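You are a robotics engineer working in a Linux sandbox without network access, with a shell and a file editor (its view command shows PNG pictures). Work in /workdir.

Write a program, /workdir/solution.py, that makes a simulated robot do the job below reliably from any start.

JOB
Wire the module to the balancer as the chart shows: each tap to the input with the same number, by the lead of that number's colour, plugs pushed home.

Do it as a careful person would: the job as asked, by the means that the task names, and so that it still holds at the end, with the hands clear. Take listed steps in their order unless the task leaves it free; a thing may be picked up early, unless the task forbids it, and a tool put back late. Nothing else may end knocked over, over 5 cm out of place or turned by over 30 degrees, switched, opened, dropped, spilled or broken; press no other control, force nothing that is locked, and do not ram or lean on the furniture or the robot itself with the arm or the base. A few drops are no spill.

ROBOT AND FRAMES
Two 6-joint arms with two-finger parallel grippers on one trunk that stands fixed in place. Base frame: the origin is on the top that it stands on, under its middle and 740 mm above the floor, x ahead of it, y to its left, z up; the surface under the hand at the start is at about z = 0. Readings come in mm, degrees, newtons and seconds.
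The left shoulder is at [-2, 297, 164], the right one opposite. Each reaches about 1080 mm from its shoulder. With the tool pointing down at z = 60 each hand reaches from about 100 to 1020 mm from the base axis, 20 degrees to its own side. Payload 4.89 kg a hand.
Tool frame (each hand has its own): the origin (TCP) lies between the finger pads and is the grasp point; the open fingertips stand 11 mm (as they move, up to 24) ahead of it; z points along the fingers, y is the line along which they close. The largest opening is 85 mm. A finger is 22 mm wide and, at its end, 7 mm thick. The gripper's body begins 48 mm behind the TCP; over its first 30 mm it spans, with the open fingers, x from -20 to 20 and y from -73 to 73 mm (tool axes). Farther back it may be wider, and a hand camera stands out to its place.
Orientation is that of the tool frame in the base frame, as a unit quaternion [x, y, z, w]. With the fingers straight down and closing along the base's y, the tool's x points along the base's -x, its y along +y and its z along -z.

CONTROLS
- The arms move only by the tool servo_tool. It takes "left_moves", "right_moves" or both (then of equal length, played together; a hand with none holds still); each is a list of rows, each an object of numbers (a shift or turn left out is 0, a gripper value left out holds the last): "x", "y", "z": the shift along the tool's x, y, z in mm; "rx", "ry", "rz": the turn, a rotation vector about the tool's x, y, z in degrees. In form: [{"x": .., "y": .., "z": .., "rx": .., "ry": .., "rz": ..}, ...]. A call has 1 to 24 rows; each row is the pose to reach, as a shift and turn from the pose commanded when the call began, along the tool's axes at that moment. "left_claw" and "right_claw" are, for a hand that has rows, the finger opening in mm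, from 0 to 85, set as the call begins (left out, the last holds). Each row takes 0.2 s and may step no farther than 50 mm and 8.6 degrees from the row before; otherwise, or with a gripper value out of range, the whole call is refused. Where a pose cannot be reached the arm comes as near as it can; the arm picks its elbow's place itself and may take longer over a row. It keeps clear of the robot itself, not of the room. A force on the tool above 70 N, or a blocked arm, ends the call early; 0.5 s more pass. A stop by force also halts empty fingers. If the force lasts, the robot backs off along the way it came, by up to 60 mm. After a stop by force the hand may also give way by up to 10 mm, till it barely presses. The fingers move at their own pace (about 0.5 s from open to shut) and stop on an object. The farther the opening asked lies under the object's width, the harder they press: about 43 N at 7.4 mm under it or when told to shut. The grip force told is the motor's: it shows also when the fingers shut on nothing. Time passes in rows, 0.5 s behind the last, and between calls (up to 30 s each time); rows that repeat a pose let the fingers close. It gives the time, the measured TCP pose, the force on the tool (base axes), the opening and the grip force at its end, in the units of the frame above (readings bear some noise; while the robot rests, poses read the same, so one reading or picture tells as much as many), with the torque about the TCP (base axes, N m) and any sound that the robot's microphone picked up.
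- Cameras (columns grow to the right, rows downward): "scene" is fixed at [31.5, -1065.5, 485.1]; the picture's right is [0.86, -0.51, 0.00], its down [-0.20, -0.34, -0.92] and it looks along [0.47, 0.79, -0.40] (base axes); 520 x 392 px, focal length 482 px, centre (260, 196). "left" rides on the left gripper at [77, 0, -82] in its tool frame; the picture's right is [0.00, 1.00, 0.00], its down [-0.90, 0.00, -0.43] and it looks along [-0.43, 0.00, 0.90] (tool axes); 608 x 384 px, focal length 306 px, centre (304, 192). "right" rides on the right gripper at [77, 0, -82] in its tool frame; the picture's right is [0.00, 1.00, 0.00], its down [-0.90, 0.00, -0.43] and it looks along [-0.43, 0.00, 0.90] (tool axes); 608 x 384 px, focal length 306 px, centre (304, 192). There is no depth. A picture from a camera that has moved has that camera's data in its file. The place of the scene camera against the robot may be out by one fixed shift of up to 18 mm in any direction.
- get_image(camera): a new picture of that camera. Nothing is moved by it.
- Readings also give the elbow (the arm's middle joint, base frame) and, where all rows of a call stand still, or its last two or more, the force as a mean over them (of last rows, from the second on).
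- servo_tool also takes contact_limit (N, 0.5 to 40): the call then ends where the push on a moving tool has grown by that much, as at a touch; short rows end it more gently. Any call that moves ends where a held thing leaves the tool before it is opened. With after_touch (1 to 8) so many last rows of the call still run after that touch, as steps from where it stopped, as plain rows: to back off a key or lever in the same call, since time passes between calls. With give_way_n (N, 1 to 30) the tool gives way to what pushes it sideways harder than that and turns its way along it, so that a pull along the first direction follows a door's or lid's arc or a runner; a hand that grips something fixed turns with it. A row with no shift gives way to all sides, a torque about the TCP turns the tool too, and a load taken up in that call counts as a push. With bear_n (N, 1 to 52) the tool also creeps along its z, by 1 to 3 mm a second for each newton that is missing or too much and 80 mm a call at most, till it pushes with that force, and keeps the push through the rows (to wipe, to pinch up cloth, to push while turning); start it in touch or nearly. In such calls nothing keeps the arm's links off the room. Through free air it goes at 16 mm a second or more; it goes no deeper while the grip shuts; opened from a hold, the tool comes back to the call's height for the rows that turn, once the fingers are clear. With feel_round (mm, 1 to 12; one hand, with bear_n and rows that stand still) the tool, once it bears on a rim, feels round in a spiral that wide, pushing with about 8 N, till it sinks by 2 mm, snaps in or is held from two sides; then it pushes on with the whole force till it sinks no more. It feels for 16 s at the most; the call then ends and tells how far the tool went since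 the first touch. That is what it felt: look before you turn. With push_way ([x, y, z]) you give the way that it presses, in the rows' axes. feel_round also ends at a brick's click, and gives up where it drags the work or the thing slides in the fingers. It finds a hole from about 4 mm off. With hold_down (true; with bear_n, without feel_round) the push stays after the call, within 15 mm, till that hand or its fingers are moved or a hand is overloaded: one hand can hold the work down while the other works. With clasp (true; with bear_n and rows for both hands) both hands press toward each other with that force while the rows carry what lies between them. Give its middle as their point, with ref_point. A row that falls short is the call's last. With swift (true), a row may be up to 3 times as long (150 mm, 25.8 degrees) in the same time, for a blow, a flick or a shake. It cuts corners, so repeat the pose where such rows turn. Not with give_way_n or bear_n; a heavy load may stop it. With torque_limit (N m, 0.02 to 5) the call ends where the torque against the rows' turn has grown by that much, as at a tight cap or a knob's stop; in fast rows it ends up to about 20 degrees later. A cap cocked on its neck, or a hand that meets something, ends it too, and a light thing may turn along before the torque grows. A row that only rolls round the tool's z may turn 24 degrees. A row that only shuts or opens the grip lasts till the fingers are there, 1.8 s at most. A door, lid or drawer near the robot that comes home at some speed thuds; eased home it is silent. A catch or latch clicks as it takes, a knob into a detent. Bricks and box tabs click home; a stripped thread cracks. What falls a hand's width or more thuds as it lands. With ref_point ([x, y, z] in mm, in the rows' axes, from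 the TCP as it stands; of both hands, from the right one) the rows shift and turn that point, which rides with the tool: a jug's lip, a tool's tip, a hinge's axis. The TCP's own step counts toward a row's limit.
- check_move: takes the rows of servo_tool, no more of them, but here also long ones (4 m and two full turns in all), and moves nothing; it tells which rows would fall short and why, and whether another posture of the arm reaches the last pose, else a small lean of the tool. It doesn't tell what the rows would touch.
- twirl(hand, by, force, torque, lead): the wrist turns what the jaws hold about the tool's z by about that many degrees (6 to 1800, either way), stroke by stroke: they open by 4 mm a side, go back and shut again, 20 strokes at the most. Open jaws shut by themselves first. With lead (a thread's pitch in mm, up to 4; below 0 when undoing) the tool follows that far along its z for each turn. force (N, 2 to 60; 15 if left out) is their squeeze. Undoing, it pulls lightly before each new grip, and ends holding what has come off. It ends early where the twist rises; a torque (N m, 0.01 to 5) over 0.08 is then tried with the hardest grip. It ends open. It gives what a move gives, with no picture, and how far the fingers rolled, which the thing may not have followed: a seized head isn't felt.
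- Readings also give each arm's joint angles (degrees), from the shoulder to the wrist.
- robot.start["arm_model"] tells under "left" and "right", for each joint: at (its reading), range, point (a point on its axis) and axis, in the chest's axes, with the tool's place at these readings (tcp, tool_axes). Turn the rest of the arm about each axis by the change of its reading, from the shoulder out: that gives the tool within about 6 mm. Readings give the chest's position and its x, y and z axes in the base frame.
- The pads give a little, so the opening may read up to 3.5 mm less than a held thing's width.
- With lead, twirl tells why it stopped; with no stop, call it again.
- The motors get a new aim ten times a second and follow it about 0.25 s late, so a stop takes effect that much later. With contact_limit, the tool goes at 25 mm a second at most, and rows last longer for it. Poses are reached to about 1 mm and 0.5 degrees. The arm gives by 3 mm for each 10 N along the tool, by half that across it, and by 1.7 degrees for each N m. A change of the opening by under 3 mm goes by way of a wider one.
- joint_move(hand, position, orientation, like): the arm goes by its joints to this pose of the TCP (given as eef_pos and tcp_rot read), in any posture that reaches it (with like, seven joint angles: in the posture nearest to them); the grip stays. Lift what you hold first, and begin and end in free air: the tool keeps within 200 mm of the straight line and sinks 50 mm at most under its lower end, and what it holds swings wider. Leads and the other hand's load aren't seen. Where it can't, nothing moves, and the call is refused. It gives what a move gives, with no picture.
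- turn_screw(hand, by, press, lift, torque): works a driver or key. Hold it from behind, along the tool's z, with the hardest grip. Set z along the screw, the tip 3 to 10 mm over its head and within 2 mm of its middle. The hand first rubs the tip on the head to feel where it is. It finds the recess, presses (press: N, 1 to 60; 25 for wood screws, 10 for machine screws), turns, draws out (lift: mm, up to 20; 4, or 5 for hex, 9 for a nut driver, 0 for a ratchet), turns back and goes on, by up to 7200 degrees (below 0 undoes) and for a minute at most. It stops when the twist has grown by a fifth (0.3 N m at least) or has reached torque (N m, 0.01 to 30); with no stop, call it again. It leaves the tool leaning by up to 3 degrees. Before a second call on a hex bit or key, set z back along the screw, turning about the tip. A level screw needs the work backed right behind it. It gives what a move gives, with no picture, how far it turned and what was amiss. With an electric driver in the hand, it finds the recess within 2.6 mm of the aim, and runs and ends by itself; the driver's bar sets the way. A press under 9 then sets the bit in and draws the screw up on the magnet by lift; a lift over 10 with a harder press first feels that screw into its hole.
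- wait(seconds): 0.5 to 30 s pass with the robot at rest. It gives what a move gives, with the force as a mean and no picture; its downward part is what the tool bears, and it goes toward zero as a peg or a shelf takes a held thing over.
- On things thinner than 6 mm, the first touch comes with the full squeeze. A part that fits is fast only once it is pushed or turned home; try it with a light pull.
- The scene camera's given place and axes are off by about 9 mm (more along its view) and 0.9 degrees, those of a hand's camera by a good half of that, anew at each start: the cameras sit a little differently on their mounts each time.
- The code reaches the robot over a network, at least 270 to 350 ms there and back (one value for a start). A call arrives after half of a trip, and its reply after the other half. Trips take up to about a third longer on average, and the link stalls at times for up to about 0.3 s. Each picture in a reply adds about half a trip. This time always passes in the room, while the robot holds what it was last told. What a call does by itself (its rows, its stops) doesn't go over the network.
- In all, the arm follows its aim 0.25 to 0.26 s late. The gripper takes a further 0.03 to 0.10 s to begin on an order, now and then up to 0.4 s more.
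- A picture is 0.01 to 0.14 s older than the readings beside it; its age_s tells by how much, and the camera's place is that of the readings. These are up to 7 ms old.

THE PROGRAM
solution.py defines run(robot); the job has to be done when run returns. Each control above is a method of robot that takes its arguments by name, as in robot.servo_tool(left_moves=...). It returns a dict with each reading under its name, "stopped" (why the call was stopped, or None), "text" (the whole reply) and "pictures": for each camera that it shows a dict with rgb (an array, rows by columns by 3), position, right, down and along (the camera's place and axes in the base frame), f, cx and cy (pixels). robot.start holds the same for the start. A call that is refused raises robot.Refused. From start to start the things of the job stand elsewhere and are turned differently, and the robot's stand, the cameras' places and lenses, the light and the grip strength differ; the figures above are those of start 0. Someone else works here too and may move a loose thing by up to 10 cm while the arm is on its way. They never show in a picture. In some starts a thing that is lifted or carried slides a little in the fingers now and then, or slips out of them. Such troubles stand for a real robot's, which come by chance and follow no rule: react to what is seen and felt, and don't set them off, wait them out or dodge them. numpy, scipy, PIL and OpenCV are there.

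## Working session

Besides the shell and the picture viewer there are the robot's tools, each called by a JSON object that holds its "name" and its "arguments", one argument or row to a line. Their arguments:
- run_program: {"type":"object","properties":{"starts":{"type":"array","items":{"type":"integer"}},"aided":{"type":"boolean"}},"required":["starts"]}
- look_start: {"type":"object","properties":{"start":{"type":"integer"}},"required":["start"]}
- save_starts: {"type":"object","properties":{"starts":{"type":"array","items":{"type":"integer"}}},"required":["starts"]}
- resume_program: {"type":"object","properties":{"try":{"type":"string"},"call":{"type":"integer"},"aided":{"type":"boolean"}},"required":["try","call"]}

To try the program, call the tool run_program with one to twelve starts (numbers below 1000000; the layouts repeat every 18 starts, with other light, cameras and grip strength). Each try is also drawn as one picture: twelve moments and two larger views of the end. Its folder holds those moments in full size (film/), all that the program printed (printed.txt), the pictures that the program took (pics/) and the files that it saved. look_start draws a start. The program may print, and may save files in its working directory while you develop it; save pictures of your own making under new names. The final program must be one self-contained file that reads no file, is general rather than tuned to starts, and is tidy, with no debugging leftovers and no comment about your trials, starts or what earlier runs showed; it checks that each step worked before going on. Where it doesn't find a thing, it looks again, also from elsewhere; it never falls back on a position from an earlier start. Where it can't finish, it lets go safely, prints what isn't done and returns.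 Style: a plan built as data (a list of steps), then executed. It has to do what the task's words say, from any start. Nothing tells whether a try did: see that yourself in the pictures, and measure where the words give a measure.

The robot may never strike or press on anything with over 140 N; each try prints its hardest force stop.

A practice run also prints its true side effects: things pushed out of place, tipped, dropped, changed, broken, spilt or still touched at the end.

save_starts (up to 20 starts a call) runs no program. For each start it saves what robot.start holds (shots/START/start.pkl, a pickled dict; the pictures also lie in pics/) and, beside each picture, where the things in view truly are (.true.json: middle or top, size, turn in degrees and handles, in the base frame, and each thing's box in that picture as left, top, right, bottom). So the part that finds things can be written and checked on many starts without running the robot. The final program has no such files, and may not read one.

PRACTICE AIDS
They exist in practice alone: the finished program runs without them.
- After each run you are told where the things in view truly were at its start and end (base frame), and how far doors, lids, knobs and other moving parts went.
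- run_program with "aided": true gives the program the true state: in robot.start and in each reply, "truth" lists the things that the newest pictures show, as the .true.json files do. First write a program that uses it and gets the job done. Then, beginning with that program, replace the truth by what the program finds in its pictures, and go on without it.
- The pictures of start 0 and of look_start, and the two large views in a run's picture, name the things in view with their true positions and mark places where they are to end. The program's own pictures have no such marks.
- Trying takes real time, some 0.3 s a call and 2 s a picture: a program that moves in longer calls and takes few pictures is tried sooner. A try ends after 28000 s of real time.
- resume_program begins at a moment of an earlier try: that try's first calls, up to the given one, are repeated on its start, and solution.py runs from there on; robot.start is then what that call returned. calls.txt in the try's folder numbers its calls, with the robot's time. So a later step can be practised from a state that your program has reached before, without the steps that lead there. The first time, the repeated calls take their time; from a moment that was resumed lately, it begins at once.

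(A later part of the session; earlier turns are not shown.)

```bash
cd /workdir && cat src/p1_body.py src/p2_rig.py
```

```text
"""Wire the module to the balancer: eight leads, sixteen right-angle banana plugs.

A plug that stands is taken from above.  A plug that lies is taken by its pin and passed
in the air to the other hand, which then holds it pin-down.  A plug that cannot be taken
either way is first moved to a free place.  Lengths are in mm, poses are 4 x 4 matrices.
"""
import itertools
from collections import namedtuple

import cv2
import numpy as np
from scipy import ndimage
from scipy.optimize import least_squares, linear_sum_assignment
from scipy.spatial.transform import Rotation

HANDS = ("left", "right")
OTHER = {"left": "right", "right": "left"}
SIDE = {"left": 1.0, "right": -1.0}
UP = np.array([0.0, 0.0, 1.0])
DOWN = np.diag([-1.0, 1.0, -1.0])


class Trouble(Exception):
    """A step did not work out; the caller looks again and tries another way."""


# ---------------------------------------------------------------- poses

def pose(position=(0, 0, 0), axes=np.eye(3)):
    T = np.eye(4)
    T[:3, :3], T[:3, 3] = axes, position
    return T


def turn(axis, degrees):
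    return Rotation.from_rotvec(unit(axis) * degrees, degrees=True).as_matrix()


def unit(v):
    v = np.asarray(v, float)
    return v / (np.linalg.norm(v, axis=-1, keepdims=True) + 1e-12)


def frame(z, x):
    """Axes with the given z, and x as near to the given one as it can be."""
    z = unit(z)
    x = unit(x - z * np.dot(x, z))
    return np.column_stack([x, np.cross(z, x), z])


def inverse(T):
    return pose(-T[:3, :3].T @ T[:3, 3], T[:3, :3].T)


def carry(T, points):
    return np.asarray(points) @ T[:3, :3].T + T[:3, 3]


def shifted(T, by):
    return pose(T[:3, 3] + by, T[:3, :3])


def backed(T, by):
    return shifted(T, -by * T[:3, 2])


def angle_between(A, B):
    return np.degrees(np.arccos(np.clip((np.sum(A[:3, :3] * B[:3, :3]) - 1) / 2, -1, 1)))


def distance(a, b):
    return float(np.linalg.norm(np.subtract(a, b)))


def dots(a, b):
    return np.sum(a * b, axis=-1)


class Box:
    """A solid box: the pose of its middle, its size, and the paints that parts of it could be taken for."""

    def __init__(self, T, size, paints=()):
        self.T, self.half, self.paints = T, np.asarray(size, float) / 2, paints

    def gap(self, points):
        """Signed distance of the points from the box."""
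        return box_gap(np.abs((points - self.T[:3, 3]) @ self.T[:3, :3]) - self.half)

    def corners(self):
        return carry(self.T, np.array(list(itertools.product((-1, 1), repeat=3))) * self.half)

    def hit(self, eye, rays, swell=0.0):
        """How many ray lengths from the eye each ray meets the box (infinite if never), and on which face."""
        start, rays = (eye - self.T[:3, 3]) @ self.T[:3, :3], rays @ self.T[:3, :3] + 1e-9
        middle, spread = -start / rays, (self.half + swell) / np.abs(rays)
        enter, leave = (middle - spread).max(axis=-1), (middle + spread).min(axis=-1)
        return np.where((enter < leave) & (enter > 0), enter, np.inf), (middle - spread).argmax(axis=-1)


def box_gap(beyond):
    """Signed distance from a box, given how far a point is beyond its faces along each axis."""
    return np.linalg.norm(np.maximum(beyond, 0), axis=-1) + np.minimum(beyond.max(axis=-1), 0)


# ---------------------------------------------------------------- the robot's body

SHOULDER = np.array([60.0, -420.0, 164.0])
UPPER_ARM, FOREARM, WRIST_ASIDE, WRIST_OUT, TOOL_LENGTH = 425.0, 392.0, 134.0, 100.0, 242.0
JOINT_LOW = np.array([-165, -90, 12, -60, 14, -172])
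JOINT_HIGH = np.array([165, 105, 158, 265, 166, 172])
LINK_RADII = np.array([80, 68, 64, 50, 48, 48, 48, 50, 62, 62, 44, 42, 42, 42, 44, 44, 44, 44, 44, 42, 42])
FOOT_BALLS = 2


def solve_arm(hand, poses):
    """Joint angles, whether they are within the arm's limits, and the middles of balls that cover its links."""
    poses = np.asarray(poses).reshape(-1, 4, 4)
    mirror = np.array([1.0, -SIDE[hand], 1.0])
    x, z, p = (poses[:, :3, k] * mirror for k in (0, 2, 3))
    wrist = p - TOOL_LENGTH * z - SHOULDER
    radius = np.hypot(wrist[:, 0], wrist[:, 1])
    q1 = np.arctan2(wrist[:, 1], wrist[:, 0]) - np.arcsin(np.minimum(WRIST_ASIDE / radius, 1))
    out = np.column_stack([np.cos(q1), np.sin(q1), 0 * q1])
    aside = np.cross(UP, out)
    n = unit(np.cross(z, aside))
    end = wrist - WRIST_OUT * n - WRIST_ASIDE * aside
    far, high = dots(end, out), end[:, 2]
    bend = (far ** 2 + high ** 2 - UPPER_ARM ** 2 - FOREARM ** 2) / (2 * UPPER_ARM * FOREARM)
    q3 = np.arccos(np.clip(bend, -1, 1))
    q2 = np.arctan2(far, high) - np.arctan2(FOREARM * np.sin(q3), UPPER_ARM + FOREARM * np.cos(q3))
    q4 = q2 + q3 + np.arctan2(n[:, 2], dots(n, out))
    q5 = np.arccos(np.clip(dots(z, aside), -1, 1))
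    q6 = np.arctan2(dots(np.cross(-n, x), z), dots(-n, x))
    q = np.degrees(np.column_stack([q1, q2, q3, q4, q5, q6]))
    ok = (radius > WRIST_ASIDE + 25) & np.all((q > JOINT_LOW) & (q < JOINT_HIGH), axis=1)
    elbow = UPPER_ARM * (np.sin(q2)[:, None] * out + np.cos(q2)[:, None] * UP)
    balls = [0 * out - 110 * UP, 0 * out]
    balls += [138 * aside + t * elbow for t in np.linspace(0, 1, 7)]
    balls += [elbow + t * (end - elbow) for t in np.linspace(0, 1, 6)]
    balls += [end - 20 * aside, end + 70 * aside, wrist - 115 * n, wrist - 15 * z, wrist + 40 * z, wrist + 85 * z]
    return q, ok, (np.stack(balls, axis=1) + SHOULDER) * mirror


def fingertip(opening):
    """How far the fingertips stand ahead of the TCP."""
    return 23.8 - 57.0 + np.sqrt(57.0 ** 2 - max(opening / 2 - 5, 0) ** 2)


def hand_balls(opening):
    """Balls that cover the hand, as rows of x, y, z, radius in the tool frame; the fingers come first."""
    h, tip = opening / 2, fingertip(opening)
    balls = []
    for s in (-1, 1):
        balls += [(x, s * (h + 3.2), tip - z, 3.2) for x in (-8, 0, 8) for z in (3.2, 12, 24)]
        balls += [(x, s * (h + 9), tip - z, 4.2) for x in (-4, 4) for z in (10, 22, 34)]
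    for s in (-1, 1):
        balls += [(x, s * (h + y), tip - z, 10) for x in (-5, 5) for y, z in ((8, 46), (23, 51))]
        balls += [(0, s * (h / 2 + 38), -50, 15), (0, s * (h / 4 + 52), -72, 15), (0, s * (h / 2 + 10), -52, 20)]
    balls += [(0, -22, -82, 24), (0, 22, -82, 24), (0, 0, -128, 42), (-42, 0, -94, 20), (-42, 0, -114, 20),
              (81, 0, -101, 23), (53, 0, -116, 10)]
    return np.array(balls, float)


FINGER_BALLS = 30


def finger_blocks(opening):
    """Middles and sizes of the blocks that make up the finger on the tool's +y side."""
    h, tip = opening / 2, fingertip(opening)
    spans = np.array([[[-11, h, tip - 38], [11, h + 6.5, tip]], [[-8, h, tip - 42], [8, h + 13, tip - 6]],
                      [[-15, h, tip - 62], [15, h + 33, tip - 42]], [[-20, -20, -150], [20, 70, tip - 62]]])
    return zip(spans.mean(axis=1), spans[:, 1] - spans[:, 0])


def hand_gap(points, opening):
    """Distance of points (tool frame) from the fingers and their linkage."""
    folded = np.concatenate([np.abs(points[..., :2]), points[..., 2:]], axis=-1)
    return np.min([box_gap(np.abs(folded - middle) - size / 2) for middle, size in finger_blocks(opening)], axis=0)


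Posture = namedtuple("Posture", "joints ok links hand radii")


def posture(hand, poses, opening):
    poses = np.asarray(poses).reshape(-1, 4, 4)
    joints, ok, links = solve_arm(hand, poses)
    balls = hand_balls(opening)
    placed = balls[:, :3] @ poses[:, :3, :3].transpose(0, 2, 1) + poses[:, None, :3, 3]
    return Posture(joints, ok, links, placed, balls[:, 3])


def ball_gap(a, radii_a, b, radii_b):
    """For each pose, the least distance between two sets of balls."""
    squares = dots(a, a)[:, :, None] + dots(b, b)[:, None, :] - 2 * a @ b.transpose(0, 2, 1)
    return (np.sqrt(np.maximum(squares, 0)) - radii_a[:, None] - radii_b).min(axis=(1, 2))


MAST = np.array([[10, 0, 35, 70], [-50, 0, 90, 60]] + [[-80 - 22 * k, 0, 160 + 70 * k, 45] for k in range(10)], float)


def self_gap(a):
    """How far the hand and wrist are from their own arm and from the mast, beyond what they must keep."""
    ends = np.concatenate([a.hand[:, 3::6], a.hand[:, -7:], a.links[:, -6:]], axis=1)
    radii = np.concatenate([a.radii[3::6], a.radii[-7:], LINK_RADII[-6:]])
    own = ball_gap(ends, radii, a.links[:, :7], LINK_RADII[:7]) - 22
    forearm = ball_gap(a.hand[:, -7:], a.radii[-7:], a.links[:, 9:14], LINK_RADII[9:14]) - 12
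    body = np.concatenate([ends, a.links[:, FOOT_BALLS:-6]], axis=1)
    mast = ball_gap(body, np.concatenate([radii, LINK_RADII[FOOT_BALLS:-6]]), MAST[None, :, :3], MAST[:, 3]) - 15
    return np.minimum(np.minimum(own, forearm), mast)


def arms_gap(a, b):
    """How far two arms are from each other, beyond what they must keep; fingers may meet."""
    n = FINGER_BALLS
    return np.min([ball_gap(a.links, LINK_RADII, b.links, LINK_RADII) - 30,
                   ball_gap(a.links, LINK_RADII, b.hand[:, ::2], b.radii[::2]) - 25,
                   ball_gap(a.hand[:, ::2], a.radii[::2], b.links, LINK_RADII) - 25,
                   ball_gap(a.hand[:, n:], a.radii[n:], b.hand, b.radii) - 6,
                   ball_gap(a.hand[:, :n], a.radii[:n], b.hand[:, n:], b.radii[n:]) - 6], axis=0)


def room_gap(a, solids, margin):
    """How far an arm is from the bench and the solids, beyond the margin (links keep more)."""
    links, radii = a.links[:, FOOT_BALLS + 1:], LINK_RADII[FOOT_BALLS + 1:] + 15
    middles = np.concatenate([a.hand, links], axis=1)
    radii = np.concatenate([a.radii + margin, radii])
    gap = (middles[..., 2] - radii).min(axis=1)
    for solid in solids:
        gap = np.minimum(gap, (solid.gap(middles) - radii).min(axis=1))
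    return gap


# ---------------------------------------------------------------- moving

STEP_MM, STEP_DEGREES = 46.0, 8.3
SWIFT_MM, SWIFT_DEGREES = 75.0, 17.0


def between(hand, A, B, step=STEP_MM, degrees=STEP_DEGREES, round_base=False):
    """Poses from A (left out) to B: the place on a line or round the arm's base, the last joint turning evenly."""
    rolls = solve_arm(hand, [A, B])[0][:, 5]
    base = SHOULDER * [1, -SIDE[hand], 0]
    ends = np.array([A[:3, 3], B[:3, 3]]) - base
    polar = np.column_stack([np.hypot(ends[:, 0], ends[:, 1]), np.arctan2(ends[:, 1], ends[:, 0]), ends[:, 2]])
    count = int(max(distance(*ends) / step, angle_between(A, B) / degrees)) + 1
    while True:
        t = np.linspace(0, 1, count + 1)[:, None]
        if round_base:
            r, a, z = (polar[0] + t * (polar[1] - polar[0])).T
            places = np.column_stack([r * np.cos(a), r * np.sin(a), z]) + base
        else:
            places = A[:3, 3] + t * (B[:3, 3] - A[:3, 3])
        z = unit(A[:3, 2] + t * (B[:3, 2] - A[:3, 2]))
        swing = np.cross(A[:3, 2], z)
        swing = unit(swing) * np.arccos(np.clip(z @ A[:3, 2], -1, 1))[:, None]
        path = np.tile(np.eye(4), (count + 1, 1, 1))
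        path[:, :3, :3], path[:, :3, 3] = Rotation.from_rotvec(swing).as_matrix() @ A[:3, :3], places
        missing = rolls[1] - np.degrees(np.unwrap(np.radians(solve_arm(hand, path)[0][:, 5])))[-1]
        roll = Rotation.from_rotvec(UP * t * missing * -SIDE[hand], degrees=True).as_matrix()
        path[:, :3, :3] = path[:, :3, :3] @ roll
        worst = max(max(distance(a[:3, 3], b[:3, 3]) / step, angle_between(a, b) / degrees)
                    for a, b in zip(path, path[1:]))
        if worst <= 1 or count > 200:
            return list(path[1:])
        count = max(count + 1, int(count * worst))


class Rig:
    """The two arms: their readings, and moves that keep clear of the room and of each other."""

    def __init__(self, robot):
        self.robot = robot
        self.solids, self.mat = [], {}
        self.at, self.opening, self.force = {}, {}, {}
        self.heard, self.stopped = "", None
        self.mount = {hand: (np.eye(4), np.zeros(3)) for hand in HANDS}
        self.read(robot.start)
        self.aim = dict(self.at)

    def read(self, reply):
        for hand in HANDS:
            axes = Rotation.from_quat(reply[hand + "_tcp_rot"]).as_matrix()
            self.at[hand] = pose(reply[hand + "_eef_pos"] + self.mount[hand][1], axes)
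            self.opening[hand] = reply[hand + "_grip_width"]
            self.force[hand] = np.array(reply[hand + "_wrist_force"])

    def adopt(self, mounts):
        """Take over each camera's place on its hand and each arm's shift against the bench."""
        for hand in HANDS:
            change = mounts[hand][1] - self.mount[hand][1]
            self.at[hand], self.aim[hand] = shifted(self.at[hand], change), shifted(self.aim[hand], change)
        self.mount = mounts

    def picture(self, hand):
        return View(hand, self.robot.get_image(camera=hand)["pictures"][hand], self)

    def play(self, paths, claws=None, **options):
        """Run the hands along their lists of poses.  True if they came to the ends."""
        count = max(len(path) for path in paths.values())
        paths = {hand: list(path) + [path[-1]] * (count - len(path)) for hand, path in paths.items()}
        arguments = {hand + "_claw": float(opening) for hand, opening in (claws or {}).items()}
        self.heard, first = "", 0
        while first < count:
            last = first + 1
            while last < min(count, first + 24) and all(
                    angle_between(self.aim[hand], path[last]) < 165 for hand, path in paths.items()):
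                last += 1
            for hand, path in paths.items():
                arguments[hand + "_moves"] = [self.row(inverse(self.aim[hand]) @ T) for T in path[first:last]]
            try:
                reply = self.robot.servo_tool(**arguments, **options)
            except self.robot.Refused as refusal:
                raise Trouble(f"a move was refused: {refusal}")
            self.read(reply)
            self.heard += str(reply.get("heard", ""))
            self.stopped = reply["stopped"]
            arrived = self.stopped is None
            for hand, path in paths.items():
                self.aim[hand] = path[last - 1]
                slack = 7 + 0.5 * np.linalg.norm(self.force[hand])
                if (self.stopped or "bear_n" in options or angle_between(self.at[hand], self.aim[hand]) > 3
                        or distance(self.at[hand][:3, 3], self.aim[hand][:3, 3]) > slack):
                    self.aim[hand] = self.at[hand]
                    arrived = False
            if not arrived:
                return False
            arguments, first = {}, last
        return True

    @staticmethod
    def row(T):
        values = np.concatenate([T[:3, 3], Rotation.from_matrix(T[:3, :3]).as_rotvec(degrees=True)])
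        return dict(zip(("x", "y", "z", "rx", "ry", "rz"), map(float, values)))

    def line(self, hand, goal, step=STEP_MM, claw=None, exact=False, **options):
        """Go straight to the goal; with exact, the present lag behind the aim is allowed for."""
        if exact:
            goal = shifted(goal, self.aim[hand][:3, 3] - self.at[hand][:3, 3])
        claws = None if claw is None else {hand: claw}
        return self.play({hand: between(hand, self.aim[hand], goal, step)}, claws, **options)

    def claw(self, hand, opening):
        self.play({hand: [self.aim[hand]]}, {hand: opening})
        return self.opening[hand]

    def gap(self, hand, poses, opening=None, margin=8.0, other=None, extra=()):
        """For each pose, how much room the arm has to spare; below zero it must not go there."""
        own = posture(hand, poses, self.opening[hand] if opening is None else opening)
        gap = np.minimum(room_gap(own, list(self.solids) + list(extra), margin), self_gap(own))
        if other is not None:
            gap = np.minimum(gap, arms_gap(own, other))
        return np.where(own.ok, gap, -99.0)

    def standing(self, hand):
        return posture(hand, self.aim[hand], self.opening[hand])

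    def home(self, hand):
        return pose([400, 430 * SIDE[hand] - 60 * (hand == "left"), 380], DOWN)

    def route(self, hand, goal, opening, other, steps, rises, extra=()):
        """A clear path to the goal, straight or over a higher level, or None."""
        start = self.aim[hand]
        widest = max(opening, self.opening[hand])
        ends = self.gap(hand, [start, goal], widest, other=other, extra=extra)
        allowed = min(0.0, ends.min() - 1.0) if ends.min() > -12 else 0.0
        top = max(start[2, 3], goal[2, 3])
        ways = [[]] + [[shifted(start, UP * max(0, level - start[2, 3])), shifted(goal, UP * max(0, level - goal[2, 3]))]
                       for level in (top + rise for rise in rises)]
        if len(rises) > 3:
            ways += [[backed(start, 70), self.home(hand), backed(goal, 70)], [self.home(hand)]]
        for way, round_base in itertools.product(ways, (False, True)):
            stops = [start] + way + [goal]
            legs = [(a, b) for a, b in zip(stops, stops[1:]) if np.abs(a - b).max() > 1e-6] or [(start, goal)]
            fine = [T for a, b in legs for T in between(hand, a, b, 20, 10, round_base)]
            if self.gap(hand, fine, widest, other=other, extra=extra).min() >= allowed:
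                return [T for a, b in legs for T in between(hand, a, b, *steps, round_base)]
        return None

    def travel(self, hand, goal, claw=None, extra=()):
        """Take an empty hand to the goal; the other one, if it is in the way and empty, goes home first."""
        opening = self.opening[hand] if claw is None else claw
        rises = (0, 50, 120, 220)
        path = self.route(hand, goal, opening, self.standing(OTHER[hand]), (SWIFT_MM, SWIFT_DEGREES), rises, extra)
        if path is None and self.make_way(OTHER[hand]):
            path = self.route(hand, goal, opening, self.standing(OTHER[hand]), (SWIFT_MM, SWIFT_DEGREES), rises, extra)
        if path is None:
            raise Trouble(f"the {hand} hand finds no clear way")
        if not self.play({hand: path + path[-1:]}, None if claw is None else {hand: claw}, swift=True):
            raise Trouble(f"the {hand} hand did not get there ({self.stopped})")

    def make_way(self, hand):
        home = self.home(hand)
        if distance(self.aim[hand][:3, 3], home[:3, 3]) < 10:
            return False
        path = self.route(hand, home, self.opening[hand], self.standing(OTHER[hand]),
                          (SWIFT_MM, SWIFT_DEGREES), (0, 50, 120, 220))
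        return path is not None and self.play({hand: path + path[-1:]}, swift=True)
```

```bash
cd /workdir && cat src/p3_view.py src/p4_paint.py
```

```text
# ---------------------------------------------------------------- pictures

MAT_PAINT = np.array([0.80, 1.0, 1.155])
CAMERA_IN_TOOL = pose([77, 0, -82], frame([-0.43, 0, 0.90], np.array([0.0, 1.0, 0.0])))


class View:
    """A picture of a hand camera, with the camera's pose as told and as corrected."""

    def __init__(self, hand, picture, rig):
        self.hand, self.rgb, self.f = hand, np.asarray(picture["rgb"]), picture["f"]
        self.middle = np.array([picture["cx"], picture["cy"]]) - 0.5
        axes = np.column_stack([picture["right"], picture["down"], picture["along"]])
        self.told = pose(picture["position"], Rotation.from_matrix(axes).as_matrix())
        self.tools = {h: (rig.at[h], rig.opening[h]) for h in HANDS}
        self.mat = rig.mat.get(hand, np.median(self.rgb[:240:4, ::4], axis=(0, 1)))
        self.correct(*rig.mount[hand])

    def correct(self, mount, shift):
        self.T = shifted(self.told @ mount, shift)
        self.eye = self.T[:3, 3]

    def depth(self, points):
        return (points - self.eye) @ self.T[:3, 2]

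    def project(self, points):
        local = (points - self.eye) @ self.T[:3, :3]
        return local[..., :2] / np.maximum(local[..., 2:], 1.0) * self.f + self.middle

    def rays(self, pixels):
        flat = (np.asarray(pixels) - self.middle) / self.f
        return unit(np.concatenate([flat, np.ones_like(flat[..., :1])], axis=-1) @ self.T[:3, :3].T)

    def on_level(self, pixels, z):
        rays = self.rays(pixels)
        return self.eye + rays * (z - self.eye[2]) / np.minimum(rays[..., 2:], -1e-3)

    @staticmethod
    def sample(image, pixels):
        columns, rows = (np.clip(pixels[..., k] + 0.5, 0, image.shape[1 - k] - 1).astype(np.intp) for k in (0, 1))
        return image[rows, columns]

    def sees(self, points, slack=2.0):
        """Which points are in the picture and not behind anything known."""
        pixels, depth = self.project(points), self.depth(points)
        return self.inside(pixels) & (depth > 20) & (depth < self.sample(self.known_depth, pixels) + slack)

    def inside(self, pixels, border=0):
        size = np.array(self.rgb.shape[1::-1])
        return np.all((pixels >= border) & (pixels <= size - 1 - border), axis=-1)


def looking(eye, lean=0.0, yaw=0.0):
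    """The tool pose that puts the camera at the eye; at lean 0 the camera looks straight down."""
    axes = turn(UP, yaw) @ turn([0, 1, 0], 25.5 - lean) @ DOWN
    return pose(eye - axes @ CAMERA_IN_TOOL[:3, 3], axes)


# ---------------------------------------------------------------- sockets

PITCH, RING = 31.0, 14.0
SOCKET_TOP = {"module": 100.0, "balancer": 55.0}


def socket_places(row, top):
    """The eight sockets of a row (x, y, yaw); number 1 is at the left end."""
    along = np.array([-np.sin(row[2]), np.cos(row[2]), 0])
    return np.array([row[0], row[1], top]) + np.outer(3.5 - np.arange(8), along) * PITCH


def find_rings(view):
    """Middles and diameters, in pixels, of the gold rings in a picture."""
    image = (view.rgb * (MAT_PAINT / view.mat)).astype(np.float32)
    gold = cv2.GaussianBlur(image[..., 0] - 0.7 * image[..., 2], (0, 0), 0.6)
    mask = (cv2.morphologyEx(gold, cv2.MORPH_TOPHAT, np.ones((55, 55), np.uint8)) > 0.3).astype(np.uint8)
    rings = []
    for contour in cv2.findContours(mask, cv2.RETR_EXTERNAL, cv2.CHAIN_APPROX_NONE)[0]:
        left, top, width, height = cv2.boundingRect(contour)
        if not 14 <= len(contour) <= 190 or not view.inside(np.array([[left, top], [left + width, top + height]]), 5).all():
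            continue
        _, (short, long), _ = cv2.fitEllipse(contour)
        if not short > 0.5 * long or abs(cv2.contourArea(contour) / (np.pi * short * long / 4) - 1) > 0.08:
            continue
        window = np.s_[top - 4:top + height + 4, left - 4:left + width + 4]
        fill = cv2.drawContours(np.zeros_like(mask[window]), [contour - [left - 4, top - 4]], -1, 1, -1)
        near, far = (cv2.dilate(fill, np.ones((k, k), np.uint8)) for k in (5, 7))
        ground, level = np.median(gold[window][far > near]), np.median(gold[window][(fill & mask[window]) > 0])
        weight = np.clip(((gold[window] - ground) / max(level - ground, 0.1) - 0.2) / 0.6, 0, 1) * near
        weight[cv2.erode(fill, np.ones((3, 3), np.uint8)) > 0] = 1
        m = cv2.moments(weight.astype(np.float32))
        middle = np.array([m["m10"], m["m01"]]) / m["m00"]
        red = image[window][..., 0]
        if view.sample(red, middle) < 0.9 * np.percentile(red[fill > 0], 75):
            rings.append((*(middle + [left - 4, top - 4]), np.sqrt(4 * m["m00"] / np.pi)))
    return np.array(rings).reshape(-1, 3)


def rings_on_level(view, top):
    """Where the rings of a picture lie if they are at this height; only those whose size fits."""
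    rings = find_rings(view)
    places = view.on_level(rings[:, :2], top)
    slant = np.abs(view.rays(rings[:, :2])[:, 2]) * np.linalg.norm(places - view.eye, axis=1) / view.depth(places)
    size = rings[:, 2] * view.depth(places) / view.f / np.sqrt(slant)
    keep = np.abs(size / RING - 1) < 0.25
    return rings[keep, :2], places[keep]


def find_row(views, name, tolerance=6.0):
    """The row of eight sockets of the module or the balancer as (x, y, yaw), or None unless both ends are seen."""
    top = SOCKET_TOP[name]
    spots = []
    for view in views:
        pixels, places = rings_on_level(view, top)
        beside = view.project(places + [0, PITCH / 2, 0])
        keep = view.inside(beside)
        colour = (view.sample(view.rgb, beside[keep]) + 1.0) / view.mat
        teal = colour[:, 0] / colour[:, 1] < 1.12
        spots += list(places[keep][teal == (name == "balancer"), :2])
    spots, best = np.array(spots), (5.0, None)
    for a, b in itertools.permutations(spots, 2):
        length = distance(a, b)
        if abs(length / (7 * PITCH) - 1) < 0.05 and a[1] - b[1] > 0.6 * length:
            row = np.append((a + b) / 2, np.arctan2(b[0] - a[0], a[1] - b[1]))
            between_ends = a + np.outer(np.arange(8) / 7, b - a)
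            misses = np.linalg.norm(between_ends[:, None] - spots, axis=2).min(axis=1)
            score = np.maximum(1 - (misses / tolerance) ** 2, 0).sum()
            if score > best[0]:
                best = (score, row)
    return best[1]


def small_pose(values):
    return pose(values[:3], Rotation.from_rotvec(values[3:6], degrees=True).as_matrix())


def calibrate(views, rows):
    """Fit the camera mounts, the arms' shifts and both rows to the rings seen.  Gives them and the misfit in pixels."""
    values = np.concatenate([np.zeros(15)] + [rows[name] for name in SOCKET_TOP])
    doubt = np.array([6, 6, 8, 0.7, 0.7, 0.7] * 2 + [2, 2, 2]) * 4
    rings = [find_rings(view)[:, :2] for view in views]

    def unpack(values):
        mounts = {hand: (small_pose(values[6 * k:]), values[12:15] * SIDE[hand]) for k, hand in enumerate(HANDS)}
        return mounts, dict(zip(SOCKET_TOP, values[15:].reshape(2, 3)))

    def expected(values):
        mounts, rows = unpack(values)
        places = np.vstack([socket_places(row, SOCKET_TOP[name]) for name, row in rows.items()])
        for view in views:
            view.correct(*mounts[view.hand])
        return [view.project(places) for view in views], [view.f / view.depth(places) for view in views]

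    for reach in (14.0, 6.0, 2.0):
        pairs = []
        for seen, pixels, scale in zip(rings, *expected(values)):
            apart = np.linalg.norm(seen[:, None] - pixels, axis=2) / scale
            near = apart.min(axis=1) < reach
            pairs.append((seen[near], apart.argmin(axis=1)[near]))

        def misfit(values):
            errors = [(pixels[index] - seen).ravel() for (seen, index), pixels in zip(pairs, expected(values)[0])]
            return np.concatenate(errors + [values[:15] / doubt])

        fit = least_squares(misfit, values, loss="soft_l1", f_scale=0.4, x_scale="jac", ftol=1e-4)
        values = fit.x
    expected(values)
    counts = [sum(len(seen) for view, (seen, _) in zip(views, pairs) if view.hand == hand) for hand in HANDS]
    return (*unpack(values), np.sqrt(np.mean(fit.fun[:-15] ** 2)) if min(counts) >= 24 else np.inf)


# ---------------------------------------------------------------- colours

PAINTS = {"black": (0.32, 0.32, 0.34), "brown": (0.80, 0.50, 0.34), "red": (1.36, 0.28, 0.28),
          "orange": (1.80, 0.90, 0.36), "yellow": (1.82, 1.54, 0.38), "green": (0.36, 1.00, 0.55),
          "blue": (0.36, 0.62, 1.27), "white": (1.62, 1.62, 1.62), "gold": (1.36, 1.10, 0.48)}
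PAINT_INDEX = {name: k for k, name in enumerate(PAINTS)}
COLOURS = tuple(PAINTS)[:8]
BACKDROP = len(PAINTS)


def paint_table(mat):
    """For a camera that shows the mat in this colour: how likely each paint is to show as each RGB value."""
    random, count = np.random.default_rng(0), 60000
    tables = []
    for paint in PAINTS.values():
        shade, gloss = random.triangular(0.3, 0.85, 1.7, (count, 1)), random.exponential(0.13, (count, 1))
        cover = np.minimum(random.uniform(0.5, 2.5, (count, 1)), 1)
        blend = cover * (np.multiply(paint, shade) + gloss) + (1 - cover) * MAT_PAINT * random.normal(0.95, 0.15, (count, 1))
        rgb = blend * mat / MAT_PAINT * random.normal(1, 0.025, (count, 3))
        cells = np.ravel_multi_index(np.clip(rgb, 0, 255).astype(int).T >> 2, (64,) * 3)
        counts = np.bincount(cells, minlength=64 ** 3).reshape((64,) * 3).astype(np.float32)
        tables.append(ndimage.gaussian_filter(counts, 1.0).ravel() / (count * 64))
    return np.minimum(np.stack(tables, axis=1), 6e-5)


def paint_likelihoods(table, rgb):
    cells = (rgb >> 2).astype(np.int32)
    return table[(cells[..., 0] * 64 + cells[..., 1]) * 64 + cells[..., 2]]


def surface_likelihood(rgb, usual, seen, reach, evenness):
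    """How likely a plain surface is to show as each pixel, whether lit like its surroundings or in shadow."""
    along = rgb @ unit(usual).astype(np.float32)
    spread = 2.2 + 0.009 * along
    off = np.maximum(dots(rgb, rgb) - along ** 2, 0) / spread ** 2
    length = np.linalg.norm(usual) + 1
    plain = (seen & (off < 12) & (along > 0.5 * length)).astype(np.float32)
    local = (cv2.blur(along * plain, (reach, reach)) + 0.02 * length) / (cv2.blur(plain, (reach, reach)) + 0.02)
    light = along / local
    share = np.exp(-0.5 * ((light - 1) / evenness) ** 2) / (2.5 * evenness) + np.clip(4 * light - 1.5, 0, 1) * (light < 1)
    return (1 + off / 8) ** -5 / (2 * np.pi * spread ** 2) * share / local


def robot_solids(view):
    """Boxes for the parts of the robot that the camera may see."""
    solids = []
    for hand, (T, opening) in view.tools.items():
        blocks = list(finger_blocks(opening))[:3 if hand == view.hand else 4]
        blocks += [(middle * [1, -1, 1], size) for middle, size in blocks]
        solids += [Box(T @ pose(middle), size, ("black",)) for middle, size in blocks]
        links = zip(solve_arm(hand, T)[2][0], LINK_RADII)
        solids += [Box(pose(middle), [1.7 * radius] * 3, COLOURS) for middle, radius in links
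                   if distance(middle, view.eye) > 2.5 * radius]
        if hand != view.hand:
            solids.append(Box(T @ pose([25, 0, -105]), [160, 60, 50], ("black", "white")))
    return solids


def render(view, solids):
    """At half size: each pixel's depth, and the face seen there as 3 * solid + axis, or -1 for the mat."""
    rows, columns = np.array(view.rgb.shape[:2]) // 2
    pixels = np.dstack(np.meshgrid(np.arange(columns), np.arange(rows))) * 2 + 0.5
    rays = view.rays(pixels)
    rays /= (rays @ view.T[:3, 2])[..., None]
    depth, faces = np.full((rows, columns), np.inf, np.float32), np.full((rows, columns), -1, np.int16)
    for k, solid in enumerate(solids):
        corners = solid.corners()
        if view.depth(corners).max() > 1:
            low, high = (np.clip(f(view.project(corners), axis=0) / 2 + pad, 0, [columns, rows]).astype(int)
                         for f, pad in ((np.min, -4), (np.max, 5)))
            window = np.s_[low[1]:high[1], low[0]:high[0]]
            reach, axis = solid.hit(view.eye, rays[window], 0.7)
            nearer = reach < depth[window]
            depth[window][nearer], faces[window][nearer] = reach[nearer], 3 * k + axis[nearer]
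    return depth, faces


def interpret(view, solids, table):
    """Give the view its depth of known things and, for each pixel, the shares of the paints and of the backdrop."""
    solids = list(solids) + robot_solids(view)
    depth, faces = (cv2.resize(image, view.rgb.shape[1::-1], interpolation=cv2.INTER_NEAREST)
                    for image in render(view, solids))
    rgb = cv2.GaussianBlur(view.rgb, (0, 0), 0.6)
    paints = paint_likelihoods(table, rgb)
    rgb = rgb.astype(np.float32)
    on_mat = faces < 0
    mat = np.median(rgb[on_mat][::7], axis=0) if on_mat.mean() > 0.3 else view.mat
    backdrop = surface_likelihood(rgb, mat, on_mat, 61, 0.14)
    for face, window in enumerate(ndimage.find_objects(faces + 1)):
        if window is not None:
            seen = faces[window] == face
            reach = int(np.clip(36 * view.f / np.median(depth[window][seen]), 9, 99)) | 1
            plain = surface_likelihood(rgb[window], np.median(rgb[window][seen], axis=0), seen, reach, 0.055)
            alike = paints[window][..., [PAINT_INDEX[name] for name in solids[face // 3].paints]].sum(axis=2)
            backdrop[window][seen] = (0.3 * backdrop[window] + 0.8 * alike + plain)[seen]
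    shares = np.dstack([paints, backdrop])
    view.shares = (255 * shares / (shares.sum(axis=2, keepdims=True) + 2e-8)).astype(np.uint8)
    view.known_depth = depth


def evidence(view, paint):
    """For each pixel, from 1 if it shows this paint to -1 if it shows the backdrop; near 0 where it cannot be told."""
    own, backdrop = (view.shares[..., k] / np.float32(255) for k in (PAINT_INDEX[paint], BACKDROP))
    value = own - backdrop - 0.3 * (1 - own - backdrop)
    return np.where(np.isfinite(view.known_depth) & (own > 0.03), np.maximum(value, np.float32(-0.1)), value)
```

```bash
cd /workdir && cat src/p5_bench.py src/p6_plug.py
```

```text
# ---------------------------------------------------------------- the bench

CHART_WIDTH, CHART_LEAN, STRIPE_PITCH = 423.0, 30.0, 49.0


def on_floor(place):
    return pose([place[0], place[1], 0], turn(UP, np.degrees(place[2])))


class Bench:
    """What stands on the bench, and the pictures that tell of it."""

    def __init__(self, rig):
        self.rig = rig
        self.rows, self.tables, self.chart = {}, {}, None
        rig.solids = [Box(pose([450, 0, 60]), [500, 1400, 130]), Box(pose([800, 0, 120]), [300, 1000, 260])]

    def look(self, hand, T=None):
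        if T is not None:
            self.rig.travel(hand, T)
        view = self.rig.picture(hand)
        if self.tables:
            interpret(view, self.things(), self.tables[hand])
        return view

    def try_looks(self, hand, poses):
        """Pictures from those of the poses that the hand can get to."""
        views = []
        for T in poses:
            try:
                views.append(self.look(hand, T))
            except Trouble:
                continue
        return views

    def sockets(self, name):
        return socket_places(self.rows[name], SOCKET_TOP[name])

    def strips(self):
        base = on_floor(self.rows["balancer"])
        return [Box(base @ pose([x, y, 12]), [42, 168, 24]) for x in (-15, 205) for y in (-280, 280)]

    def holes(self):
        return np.vstack([carry(strip.T, [[0, y, 12] for y in (-63, -21, 21, 63)]) for strip in self.strips()])

    def things(self):
        """Boxes for all that stands on the bench."""
        module, base = on_floor(self.rows["module"]), on_floor(self.rows["balancer"])
        things = [Box(module @ pose([14, 0, 50]), [102, 256, 100], ("black", "yellow", "blue", "white", "gold")),
                  Box(base @ pose([-5, 0, 27.5]), [80, 278, 55], ("white", "gold"))]
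        things += self.strips() + [Box(base @ pose([2, y, 2]), [22, 22, 5], ("white", "black")) for y in (-153, 153)]
        things += [Box(base @ pose([590, 0, 30]), [90, 2000, 60], COLOURS),
                   Box(base @ pose([200, 800, 0]), [2000, 80, 2], COLOURS)]
        if self.chart is not None:
            things += [Box(self.board() @ pose([0, 150, -20]), [CHART_WIDTH + 6, 306, 44], COLOURS),
                       Box(self.chart @ pose([110, 0, 5]), [190, CHART_WIDTH + 10, 10], COLOURS)]
        return things

    def board(self):
        """The chart's face: x to the reader's right, y up the board, from the middle of its lower edge."""
        return self.chart @ pose(axes=turn([0, 1, 0], CHART_LEAN) @ frame([-1, 0, 0], np.array([0.0, -1.0, 0.0])))

    def furnish(self):
        base = on_floor(self.rows["balancer"])
        self.rig.solids = self.things() + [Box(base @ pose([200, 885, 500]), [3000, 200, 1400])]
        if self.chart is None:
            self.rig.solids.append(Box(base @ pose([430, 0, 130]), [280, 600, 260]))

    def side_looks(self, side):
        x, y = self.rows["balancer"][:2]
        return [looking(np.array([x + dx, y + side * 290, 390]), lean) for dx, lean in ((70, 0), (260, 8))]

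    def find_boxes(self):
        """Find both rows of sockets and calibrate the cameras on them.  Gives the pictures of each side."""
        rig, views = self.rig, []
        rig.make_way("left")
        for eye in ([420, -20, 590], [380, -160, 520], [380, 120, 520]):
            views += self.try_looks("right", [looking(np.array(eye, float))])
            self.rows = {name: find_row(views, name) for name in SOCKET_TOP}
            if all(row is not None for row in self.rows.values()):
                break
        else:
            raise Trouble("the module and the balancer were not found")
        self.furnish()
        middle = np.append((self.rows["module"][:2] + self.rows["balancer"][:2]) / 2, 0)
        for hand in HANDS[::-1]:
            side = SIDE[hand]
            poses = [looking(middle + [0, side * 110, 290], 18, -side * 90), looking(middle + [50, 0, 390]),
                     looking(middle + [0, -side * 70, 290], 22, side * 90), looking(middle + [-90, 0, 270], 25)]
            views += self.try_looks(hand, poses + self.side_looks(side))
            rig.make_way(hand)
        mounts, self.rows, misfit = calibrate(views, self.rows)
        if misfit > 0.8:
            raise Trouble("the cameras could not be calibrated")
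        rig.adopt(mounts)
        for hand in HANDS:
            rig.mat[hand] = np.median([view.mat for view in views if view.hand == hand], axis=0)
            self.tables[hand] = paint_table(rig.mat[hand])
        self.furnish()
        return views

    def chart_place(self, view):
        """The pose of the middle of the chart's lower edge, from the corners of its white margin, or None."""
        image = (view.rgb + 1.0) * MAT_PAINT / view.mat
        plain = (np.abs(image[..., 0] / image[..., 2] - 1.02) < 0.14) & (image.sum(axis=2) > 2.4)
        plain = cv2.morphologyEx(plain.astype(np.uint8), cv2.MORPH_OPEN, np.ones((13, 13), np.uint8))
        places = view.on_level(np.argwhere(plain)[:, ::-1].astype(float), 0)
        ahead = places[:, :2] - self.rows["balancer"][:2]
        places = places[(ahead[:, 0] > 255) & (np.abs(ahead[:, 1]) < 420) & view.sees(places, -3)]
        if len(places) == 0:
            return None
        left, right = (places[np.argmin(places[:, 0] + k * places[:, 1])] for k in (-0.5, 0.5))
        if abs(distance(left, right) - CHART_WIDTH) > 14:
            return None
        return on_floor([*(left + right)[:2] / 2, np.arctan2(right[0] - left[0], left[1] - right[1])])

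    def read_chart(self):
        """Find the chart and give the colours of its stripes, number 1 first."""
        x, y = self.rows["balancer"][:2]
        hand = "left" if y > 0 else "right"
        for shift, lean in (([200, 0, 480], 34), ([230, 60, 430], 34), ([230, -60, 430], 34), ([140, 0, 520], 38)):
            for view in self.try_looks(hand, [looking(np.add([x, y, 0.0], shift), lean)]):
                self.chart = self.chart_place(view)
                if self.chart is None:
                    continue
                stripes = [[[(k - 3.5) * STRIPE_PITCH, up, 0] for up in range(122, 196, 4)] for k in range(8)]
                rgb = view.sample(view.rgb, view.project(carry(self.board(), np.array(stripes))))
                likely = paint_likelihoods(self.tables[hand], rgb)[..., :8] + 1e-9
                shares = (likely / likely.sum(axis=2, keepdims=True)).mean(axis=1)
                numbers, colours = linear_sum_assignment(-shares)
                if np.sort(shares[numbers, colours])[1] > 0.35:
                    self.furnish()
                    return [COLOURS[k] for k in colours]
        raise Trouble("the chart could not be read")

    def spots(self, views, colour, least=1):
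        """Places where the pictures show a lump of this colour as thick as a plug, the surest first."""
        maps, lines = [], []
        for view in views:
            scale = view.f / max(view.eye[2] - 20, 100) * -view.T[2, 2]
            blurred = cv2.GaussianBlur(evidence(view, colour), (0, 0), 3.6 * scale)
            peaks = (blurred > 0.1) & (blurred == ndimage.maximum_filter(blurred, int(14 * scale) | 1))
            pixels = np.argwhere(peaks)[np.argsort(-blurred[peaks])[:12], ::-1].astype(float)
            maps.append(blurred)
            lines += [view.on_level(pixels[:, None], np.arange(7.0, 125, 4)[:, None])]
        points = np.concatenate(lines)
        seen = np.array([view.sees(points, 8) for view in views])
        values = np.array([view.sample(blurred, view.project(points)) for view, blurred in zip(views, maps)])
        gaps = np.min([points[..., 2]] + [thing.gap(points) for thing in self.rig.solids], axis=0)
        scores = (values * seen).sum(axis=0) / (seen.sum(axis=0) + 0.4) - 0.001 * points[..., 2]
        scores[(gaps < 3) | (gaps > 36) | (seen.sum(axis=0) < min(len(views) - 1, least))] = -1
        scores[np.hypot(points[..., 0] - SHOULDER[0], np.abs(points[..., 1]) + SHOULDER[1]) < 84] = -1
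        found = []
        for k in np.argsort(-scores.max(axis=1)):
            point, score = points[k, scores[k].argmax()], scores[k].max()
            if score > 0.12 and all(distance(point, other) > 26 for other, _ in found):
                found.append((point, score))
        return found

    def close_look(self, hand, point, earlier, reach=175.0):
        """A picture of the point from near by, from a side that the earlier pictures lack."""
        rig = self.rig
        leans = [np.eye(3)] + [turn(axis, by) for axis in ([1, 0, 0], [0, 1, 0]) for by in (-25, 25)]
        sights = [CAMERA_IN_TOOL[:3, :3] @ unit([x, y, 1]) for x in (-0.55, 0, 0.55) for y in (-0.35, 0.02)]
        axes = np.array([turn(UP, yaw) @ lean @ DOWN for yaw in range(0, 360, 45) for lean in leans])
        ways = np.concatenate([axes @ sight for sight in sights])
        poses = np.tile(np.eye(4), (len(ways), 1, 1))
        poses[:, :3, :3] = np.tile(axes, (len(sights), 1, 1))
        poses[:, :3, 3] = point - reach * ways - poses[:, :3, :3] @ CAMERA_IN_TOOL[:3, 3]
        slant = np.degrees(np.arccos(-ways[:, 2]))
        apart = [np.degrees(np.arccos(np.clip(ways @ unit(point - view.eye), -1, 1))) for view in earlier]
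        merit = np.minimum(np.min(apart, axis=0), 52) - np.maximum(slant - 40, 0) if earlier else -np.abs(slant - 22)
        joints = solve_arm(hand, poses)[0]
        merit -= 0.08 * np.abs(joints - solve_arm(hand, rig.aim[hand])[0]).max(axis=1)
        for offset in ([0, 0, 0], [12, 0, 0], [-12, 0, 0], [0, 12, 0], [0, -12, 0]):
            merit -= 9 * np.any([thing.hit(point + offset, -ways)[0] < reach for thing in self.things()], axis=0)
        usable = (rig.gap(hand, poses, 85, 22) > 0) & (poses[:, 2, 3] > point[2] + 55)
        for k in [k for k in np.argsort(-merit) if usable[k]][:4]:
            try:
                rig.travel(hand, poses[k], 85)
                return self.look(hand)
            except Trouble:
                continue
        raise Trouble(f"the {hand} hand cannot get a look")


# ---------------------------------------------------------------- plugs

# A plug's frame: the origin is in the middle of its body, z runs along the pin and x along the lead's boot.
BODY = np.array([7.5, 6.5, 16.0])
PIN_TIP, BOOT_AT, LEAD_LENGTH = 34.0, 8.0, 365.0
PIN_POINTS = np.array([[0, 0, z] for z in np.linspace(18, 32.5, 6)])
BOOT_POINTS = np.array([[x, 0, BOOT_AT] for x in np.linspace(9, 21.5, 6)])
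OUTLINE = np.vstack([Box(np.eye(4), 2 * BODY - 1.4).corners(), [[17, 0, BOOT_AT], [0, 0, PIN_TIP]]])
LOOK_ALIKE_TURNS = [pose(axes=turn([1, 0, 0], flip) @ turn(UP, roll)) for flip in (0, 180) for roll in (0, 90, 180, 270)]


def body_samples():
    """Points on the three faces and nine edges that an eye on the plug's positive side sees, with axis and extent."""
    cells = [(np.arange(count) + 0.5) / count * 2 - 1 for count in (4, 4, 8)]
    faces, edges = [], []
    for axis in range(3):
        grid = list(itertools.product(*(cells[k] if k != axis else [1] for k in range(3))))
        area = 4 * BODY.prod() / BODY[axis] / len(grid)
        faces += [(*np.multiply(point, BODY - 0.3), axis, area) for point in grid]
        for signs in ((1, 1), (1, -1), (-1, 1)):
            length = 1.7 * BODY[axis] / len(cells[axis]) * (0.5 if signs == (1, 1) else 1)
            edges += [(*np.insert(np.array(signs, float), axis, 0.85 * t) * (BODY - 0.45), axis, length) for t in cells[axis]]
    return np.array(faces), np.array(edges)


FACE_SAMPLES, EDGE_SAMPLES = body_samples()


class Patch:
    """The part of a view round a point, made ready for scoring poses of a plug of one colour."""

    SIZE, SCALE, DIRECTIONS = 240, 2.0, 12

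    def __init__(self, view, colour, point):
        self.view = view
        self.zoom = self.SCALE * view.depth(point) / view.f
        self.origin = self.SIZE / 2 - self.zoom * view.project(point)
        warp = np.column_stack([np.eye(2) * self.zoom, self.origin])

        def cut(image, outside=0.0, flags=cv2.INTER_LINEAR):
            return cv2.warpAffine(image.astype(np.float32), warp, (self.SIZE,) * 2, flags=flags, borderValue=outside)

        self.known_depth = cut(np.minimum(view.known_depth, 1e4), flags=cv2.INTER_NEAREST)
        regions = [cut(evidence(view, colour)), cut(evidence(view, "gold"))]
        self.regions = {blur: [cv2.GaussianBlur(region, (0, 0), blur * self.SCALE * k) for region, k in zip(regions, (1, 0.7))]
                        for blur in (2.4, 1.1)}
        light = cv2.GaussianBlur(cut(np.log(view.rgb + 20.0), (4.5,) * 3), (0, 0), 0.6 * self.SCALE)
        across, down = (cv2.Sobel(light, -1, *order) * (self.SCALE / 8) for order in ((1, 0), (0, 1)))
        angles = np.arange(self.DIRECTIONS) * np.pi / self.DIRECTIONS
        slopes = np.array([np.linalg.norm(np.cos(a) * down - np.sin(a) * across, axis=2) for a in angles], np.float32)
        slopes = np.maximum(slopes - np.roll(slopes, self.DIRECTIONS // 2, axis=0), 0)
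        self.edges = (slopes / (slopes + 0.07)).reshape(-1, self.SIZE)

    def score(self, poses, blur):
        """How well each pose fits, and what a perfect fit would get; both in square mm of the plug's outline."""
        view = self.view
        eye = np.einsum("nji,nj->ni", poses[:, :3, :3], view.eye - poses[:, :3, 3])
        toward, signs = unit(eye), np.where(eye < 0, -1.0, 1.0)[:, None]
        facing, across = np.abs(toward), np.sqrt(np.maximum(1 - toward ** 2, 0))
        stalks = np.vstack([PIN_POINTS, BOOT_POINTS])
        local = np.concatenate([FACE_SAMPLES[:, :3] * signs, stalks + 0 * signs, EDGE_SAMPLES[:, :3] * signs], axis=1)
        axes = poses[:, :3, :3].transpose(0, 2, 1) @ view.T[:3, :3]
        middle = ((poses[:, :3, 3] - view.eye) @ view.T[:3, :3])[:, None]
        camera = (local @ axes + middle).astype(np.float32)
        pixels = camera[..., :2] / camera[..., 2:] * np.float32(view.f * self.zoom)
        pixels += (view.middle * self.zoom + self.origin).astype(np.float32)
        seen = camera[..., 2] < cv2.remap(self.known_depth, pixels, None, cv2.INTER_NEAREST) + 3

        steps, spread = -stalks / (toward[:, None] + 1e-9), BODY / (facing[:, None] + 1e-9)
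        enter, leave = (steps - spread).max(axis=2), (steps + spread).min(axis=2)
        free = enter > leave
        free[:, :6] |= leave[:, :6] < 0
        face_axis, edge_axis = FACE_SAMPLES[:, 3].astype(int), EDGE_SAMPLES[:, 3].astype(int)
        weights = np.concatenate([FACE_SAMPLES[:, 4] * facing[:, face_axis],
                                  free * np.repeat(across[:, [2, 0]] * [26, 20], 6, axis=1),
                                  2.6 * EDGE_SAMPLES[:, 4] * across[:, edge_axis]], axis=1) * seen

        slant = axes[..., :2] - middle[..., :2] * axes[..., 2:] / middle[..., 2:]
        direction = np.round(np.arctan2(slant[..., 1], slant[..., 0]) * self.DIRECTIONS / np.pi) % self.DIRECTIONS
        n = len(FACE_SAMPLES)
        pixels[:, n + 12:, 1] += direction[:, edge_axis] * self.SIZE
        own, gold = self.regions[blur]
        values = np.concatenate([cv2.remap(image, np.ascontiguousarray(part), None, cv2.INTER_LINEAR) for image, part in
                                 zip((own, gold, own, self.edges), np.split(pixels, [n, n + 6, n + 12], axis=1))], axis=1)
        values[:, n + 12:] -= 0.15
        return (values * weights).sum(axis=1), 0.75 * weights.sum(axis=1)


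def jiggled(poses, spread, random):
    """Each pose shifted and turned at random along its own axes; the spread is in mm and degrees."""
    steps = random.normal(size=(len(poses), 6)) * spread * random.uniform(0.2, 1.3, (len(poses), 1))
    change = np.tile(np.eye(4), (len(poses), 1, 1))
    change[:, :3, :3], change[:, :3, 3] = Rotation.from_rotvec(steps[:, 3:], degrees=True).as_matrix(), steps[:, :3]
    return poses @ change


def climb(score, poses, spreads, tries, random):
    """Improve each pose by random steps.  Gives the poses and their scores, best first."""
    best = score(poses)
    for spread in spreads:
        children = jiggled(np.repeat(poses, tries, axis=0), spread, random).reshape(len(poses), tries, 4, 4)
        scores = score(children.reshape(-1, 4, 4)).reshape(len(poses), tries)
        better = scores.max(axis=1) > best
        poses = np.where(better[:, None, None], children[np.arange(len(poses)), scores.argmax(axis=1)], poses)
        best = np.maximum(best, scores.max(axis=1))
    order = np.argsort(-best)
    return poses[order], best[order]


def shrinking(first, last, count, shape=(1, 1, 1, 4, 4, 7)):
    return np.outer(np.geomspace(first, last, count), shape)


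Fit = namedtuple("Fit", "T quality lead")


def fit_plug(views, colour, point, things, holes):
    """The pose of the plug near the point, how well it fits (1 is perfect), and its lead over any other pose."""
    random = np.random.default_rng(1)
    patches = [Patch(view, colour, point) for view in views]
    things = [thing for thing in things if thing.gap(point) < 45]
    holes = holes[np.linalg.norm(holes - point, axis=1) < 50]

    def score(poses, blur=1.1):
        outline = OUTLINE @ poses[:, :3, :3].transpose(0, 2, 1) + poses[:, None, :3, 3]
        gaps = np.min([outline[..., 2]] + [thing.gap(outline) for thing in things], axis=0)
        for hole in holes:
            gaps[np.linalg.norm(outline[:, -1, :2] - hole[:2], axis=1) < 3, -1] = 0
        sunk = np.maximum(-gaps - 0.8, 0).sum(axis=1)
        return sum(patch.score(poses, blur)[0] for patch in patches) - 6 * len(patches) * sunk

    def rough(poses):
        return score(poses, 2.4)

    poses = np.tile(np.eye(4), (2500, 1, 1))
    poses[:, :3, :3] = Rotation.from_quat(random.normal(size=(2500, 4))).as_matrix()
    poses[:, :3, 3] = point + random.normal(size=(2500, 3)) * 4.5
    upright = [pose(hole + UP * BODY[2], turn(UP, yaw) @ DOWN) for hole in holes for yaw in range(0, 360, 45)]
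    poses = np.concatenate([poses[np.argsort(-rough(poses))[:24]], np.reshape(upright, (-1, 4, 4))])
    poses, _ = climb(rough, poses, shrinking(4, 1.5, 6), 10, random)
    poses = np.array([T @ change for T in poses[:3] for change in LOOK_ALIKE_TURNS] + list(poses[3:8]))
    poses, _ = climb(score, poses, shrinking(2.2, 0.7, 7), 12, random)
    poses = np.array([poses[0] @ change for change in LOOK_ALIKE_TURNS] + list(poses[1:4]))
    poses, scores = climb(score, poses, shrinking(1.2, 0.3, 9), 20, random)
    (T, *_), (best, *_) = climb(score, poses[:2], shrinking(0.6, 0.15, 8), 60, random)
    ideal = sum(patch.score(T[None], 1.1)[1][0] for patch in patches) + 150
    rival = max([s for other, s in zip(poses, scores) if angle_between(other, T) > 45], default=0)
    return Fit(T, best / ideal, (best - rival) / ideal)
```

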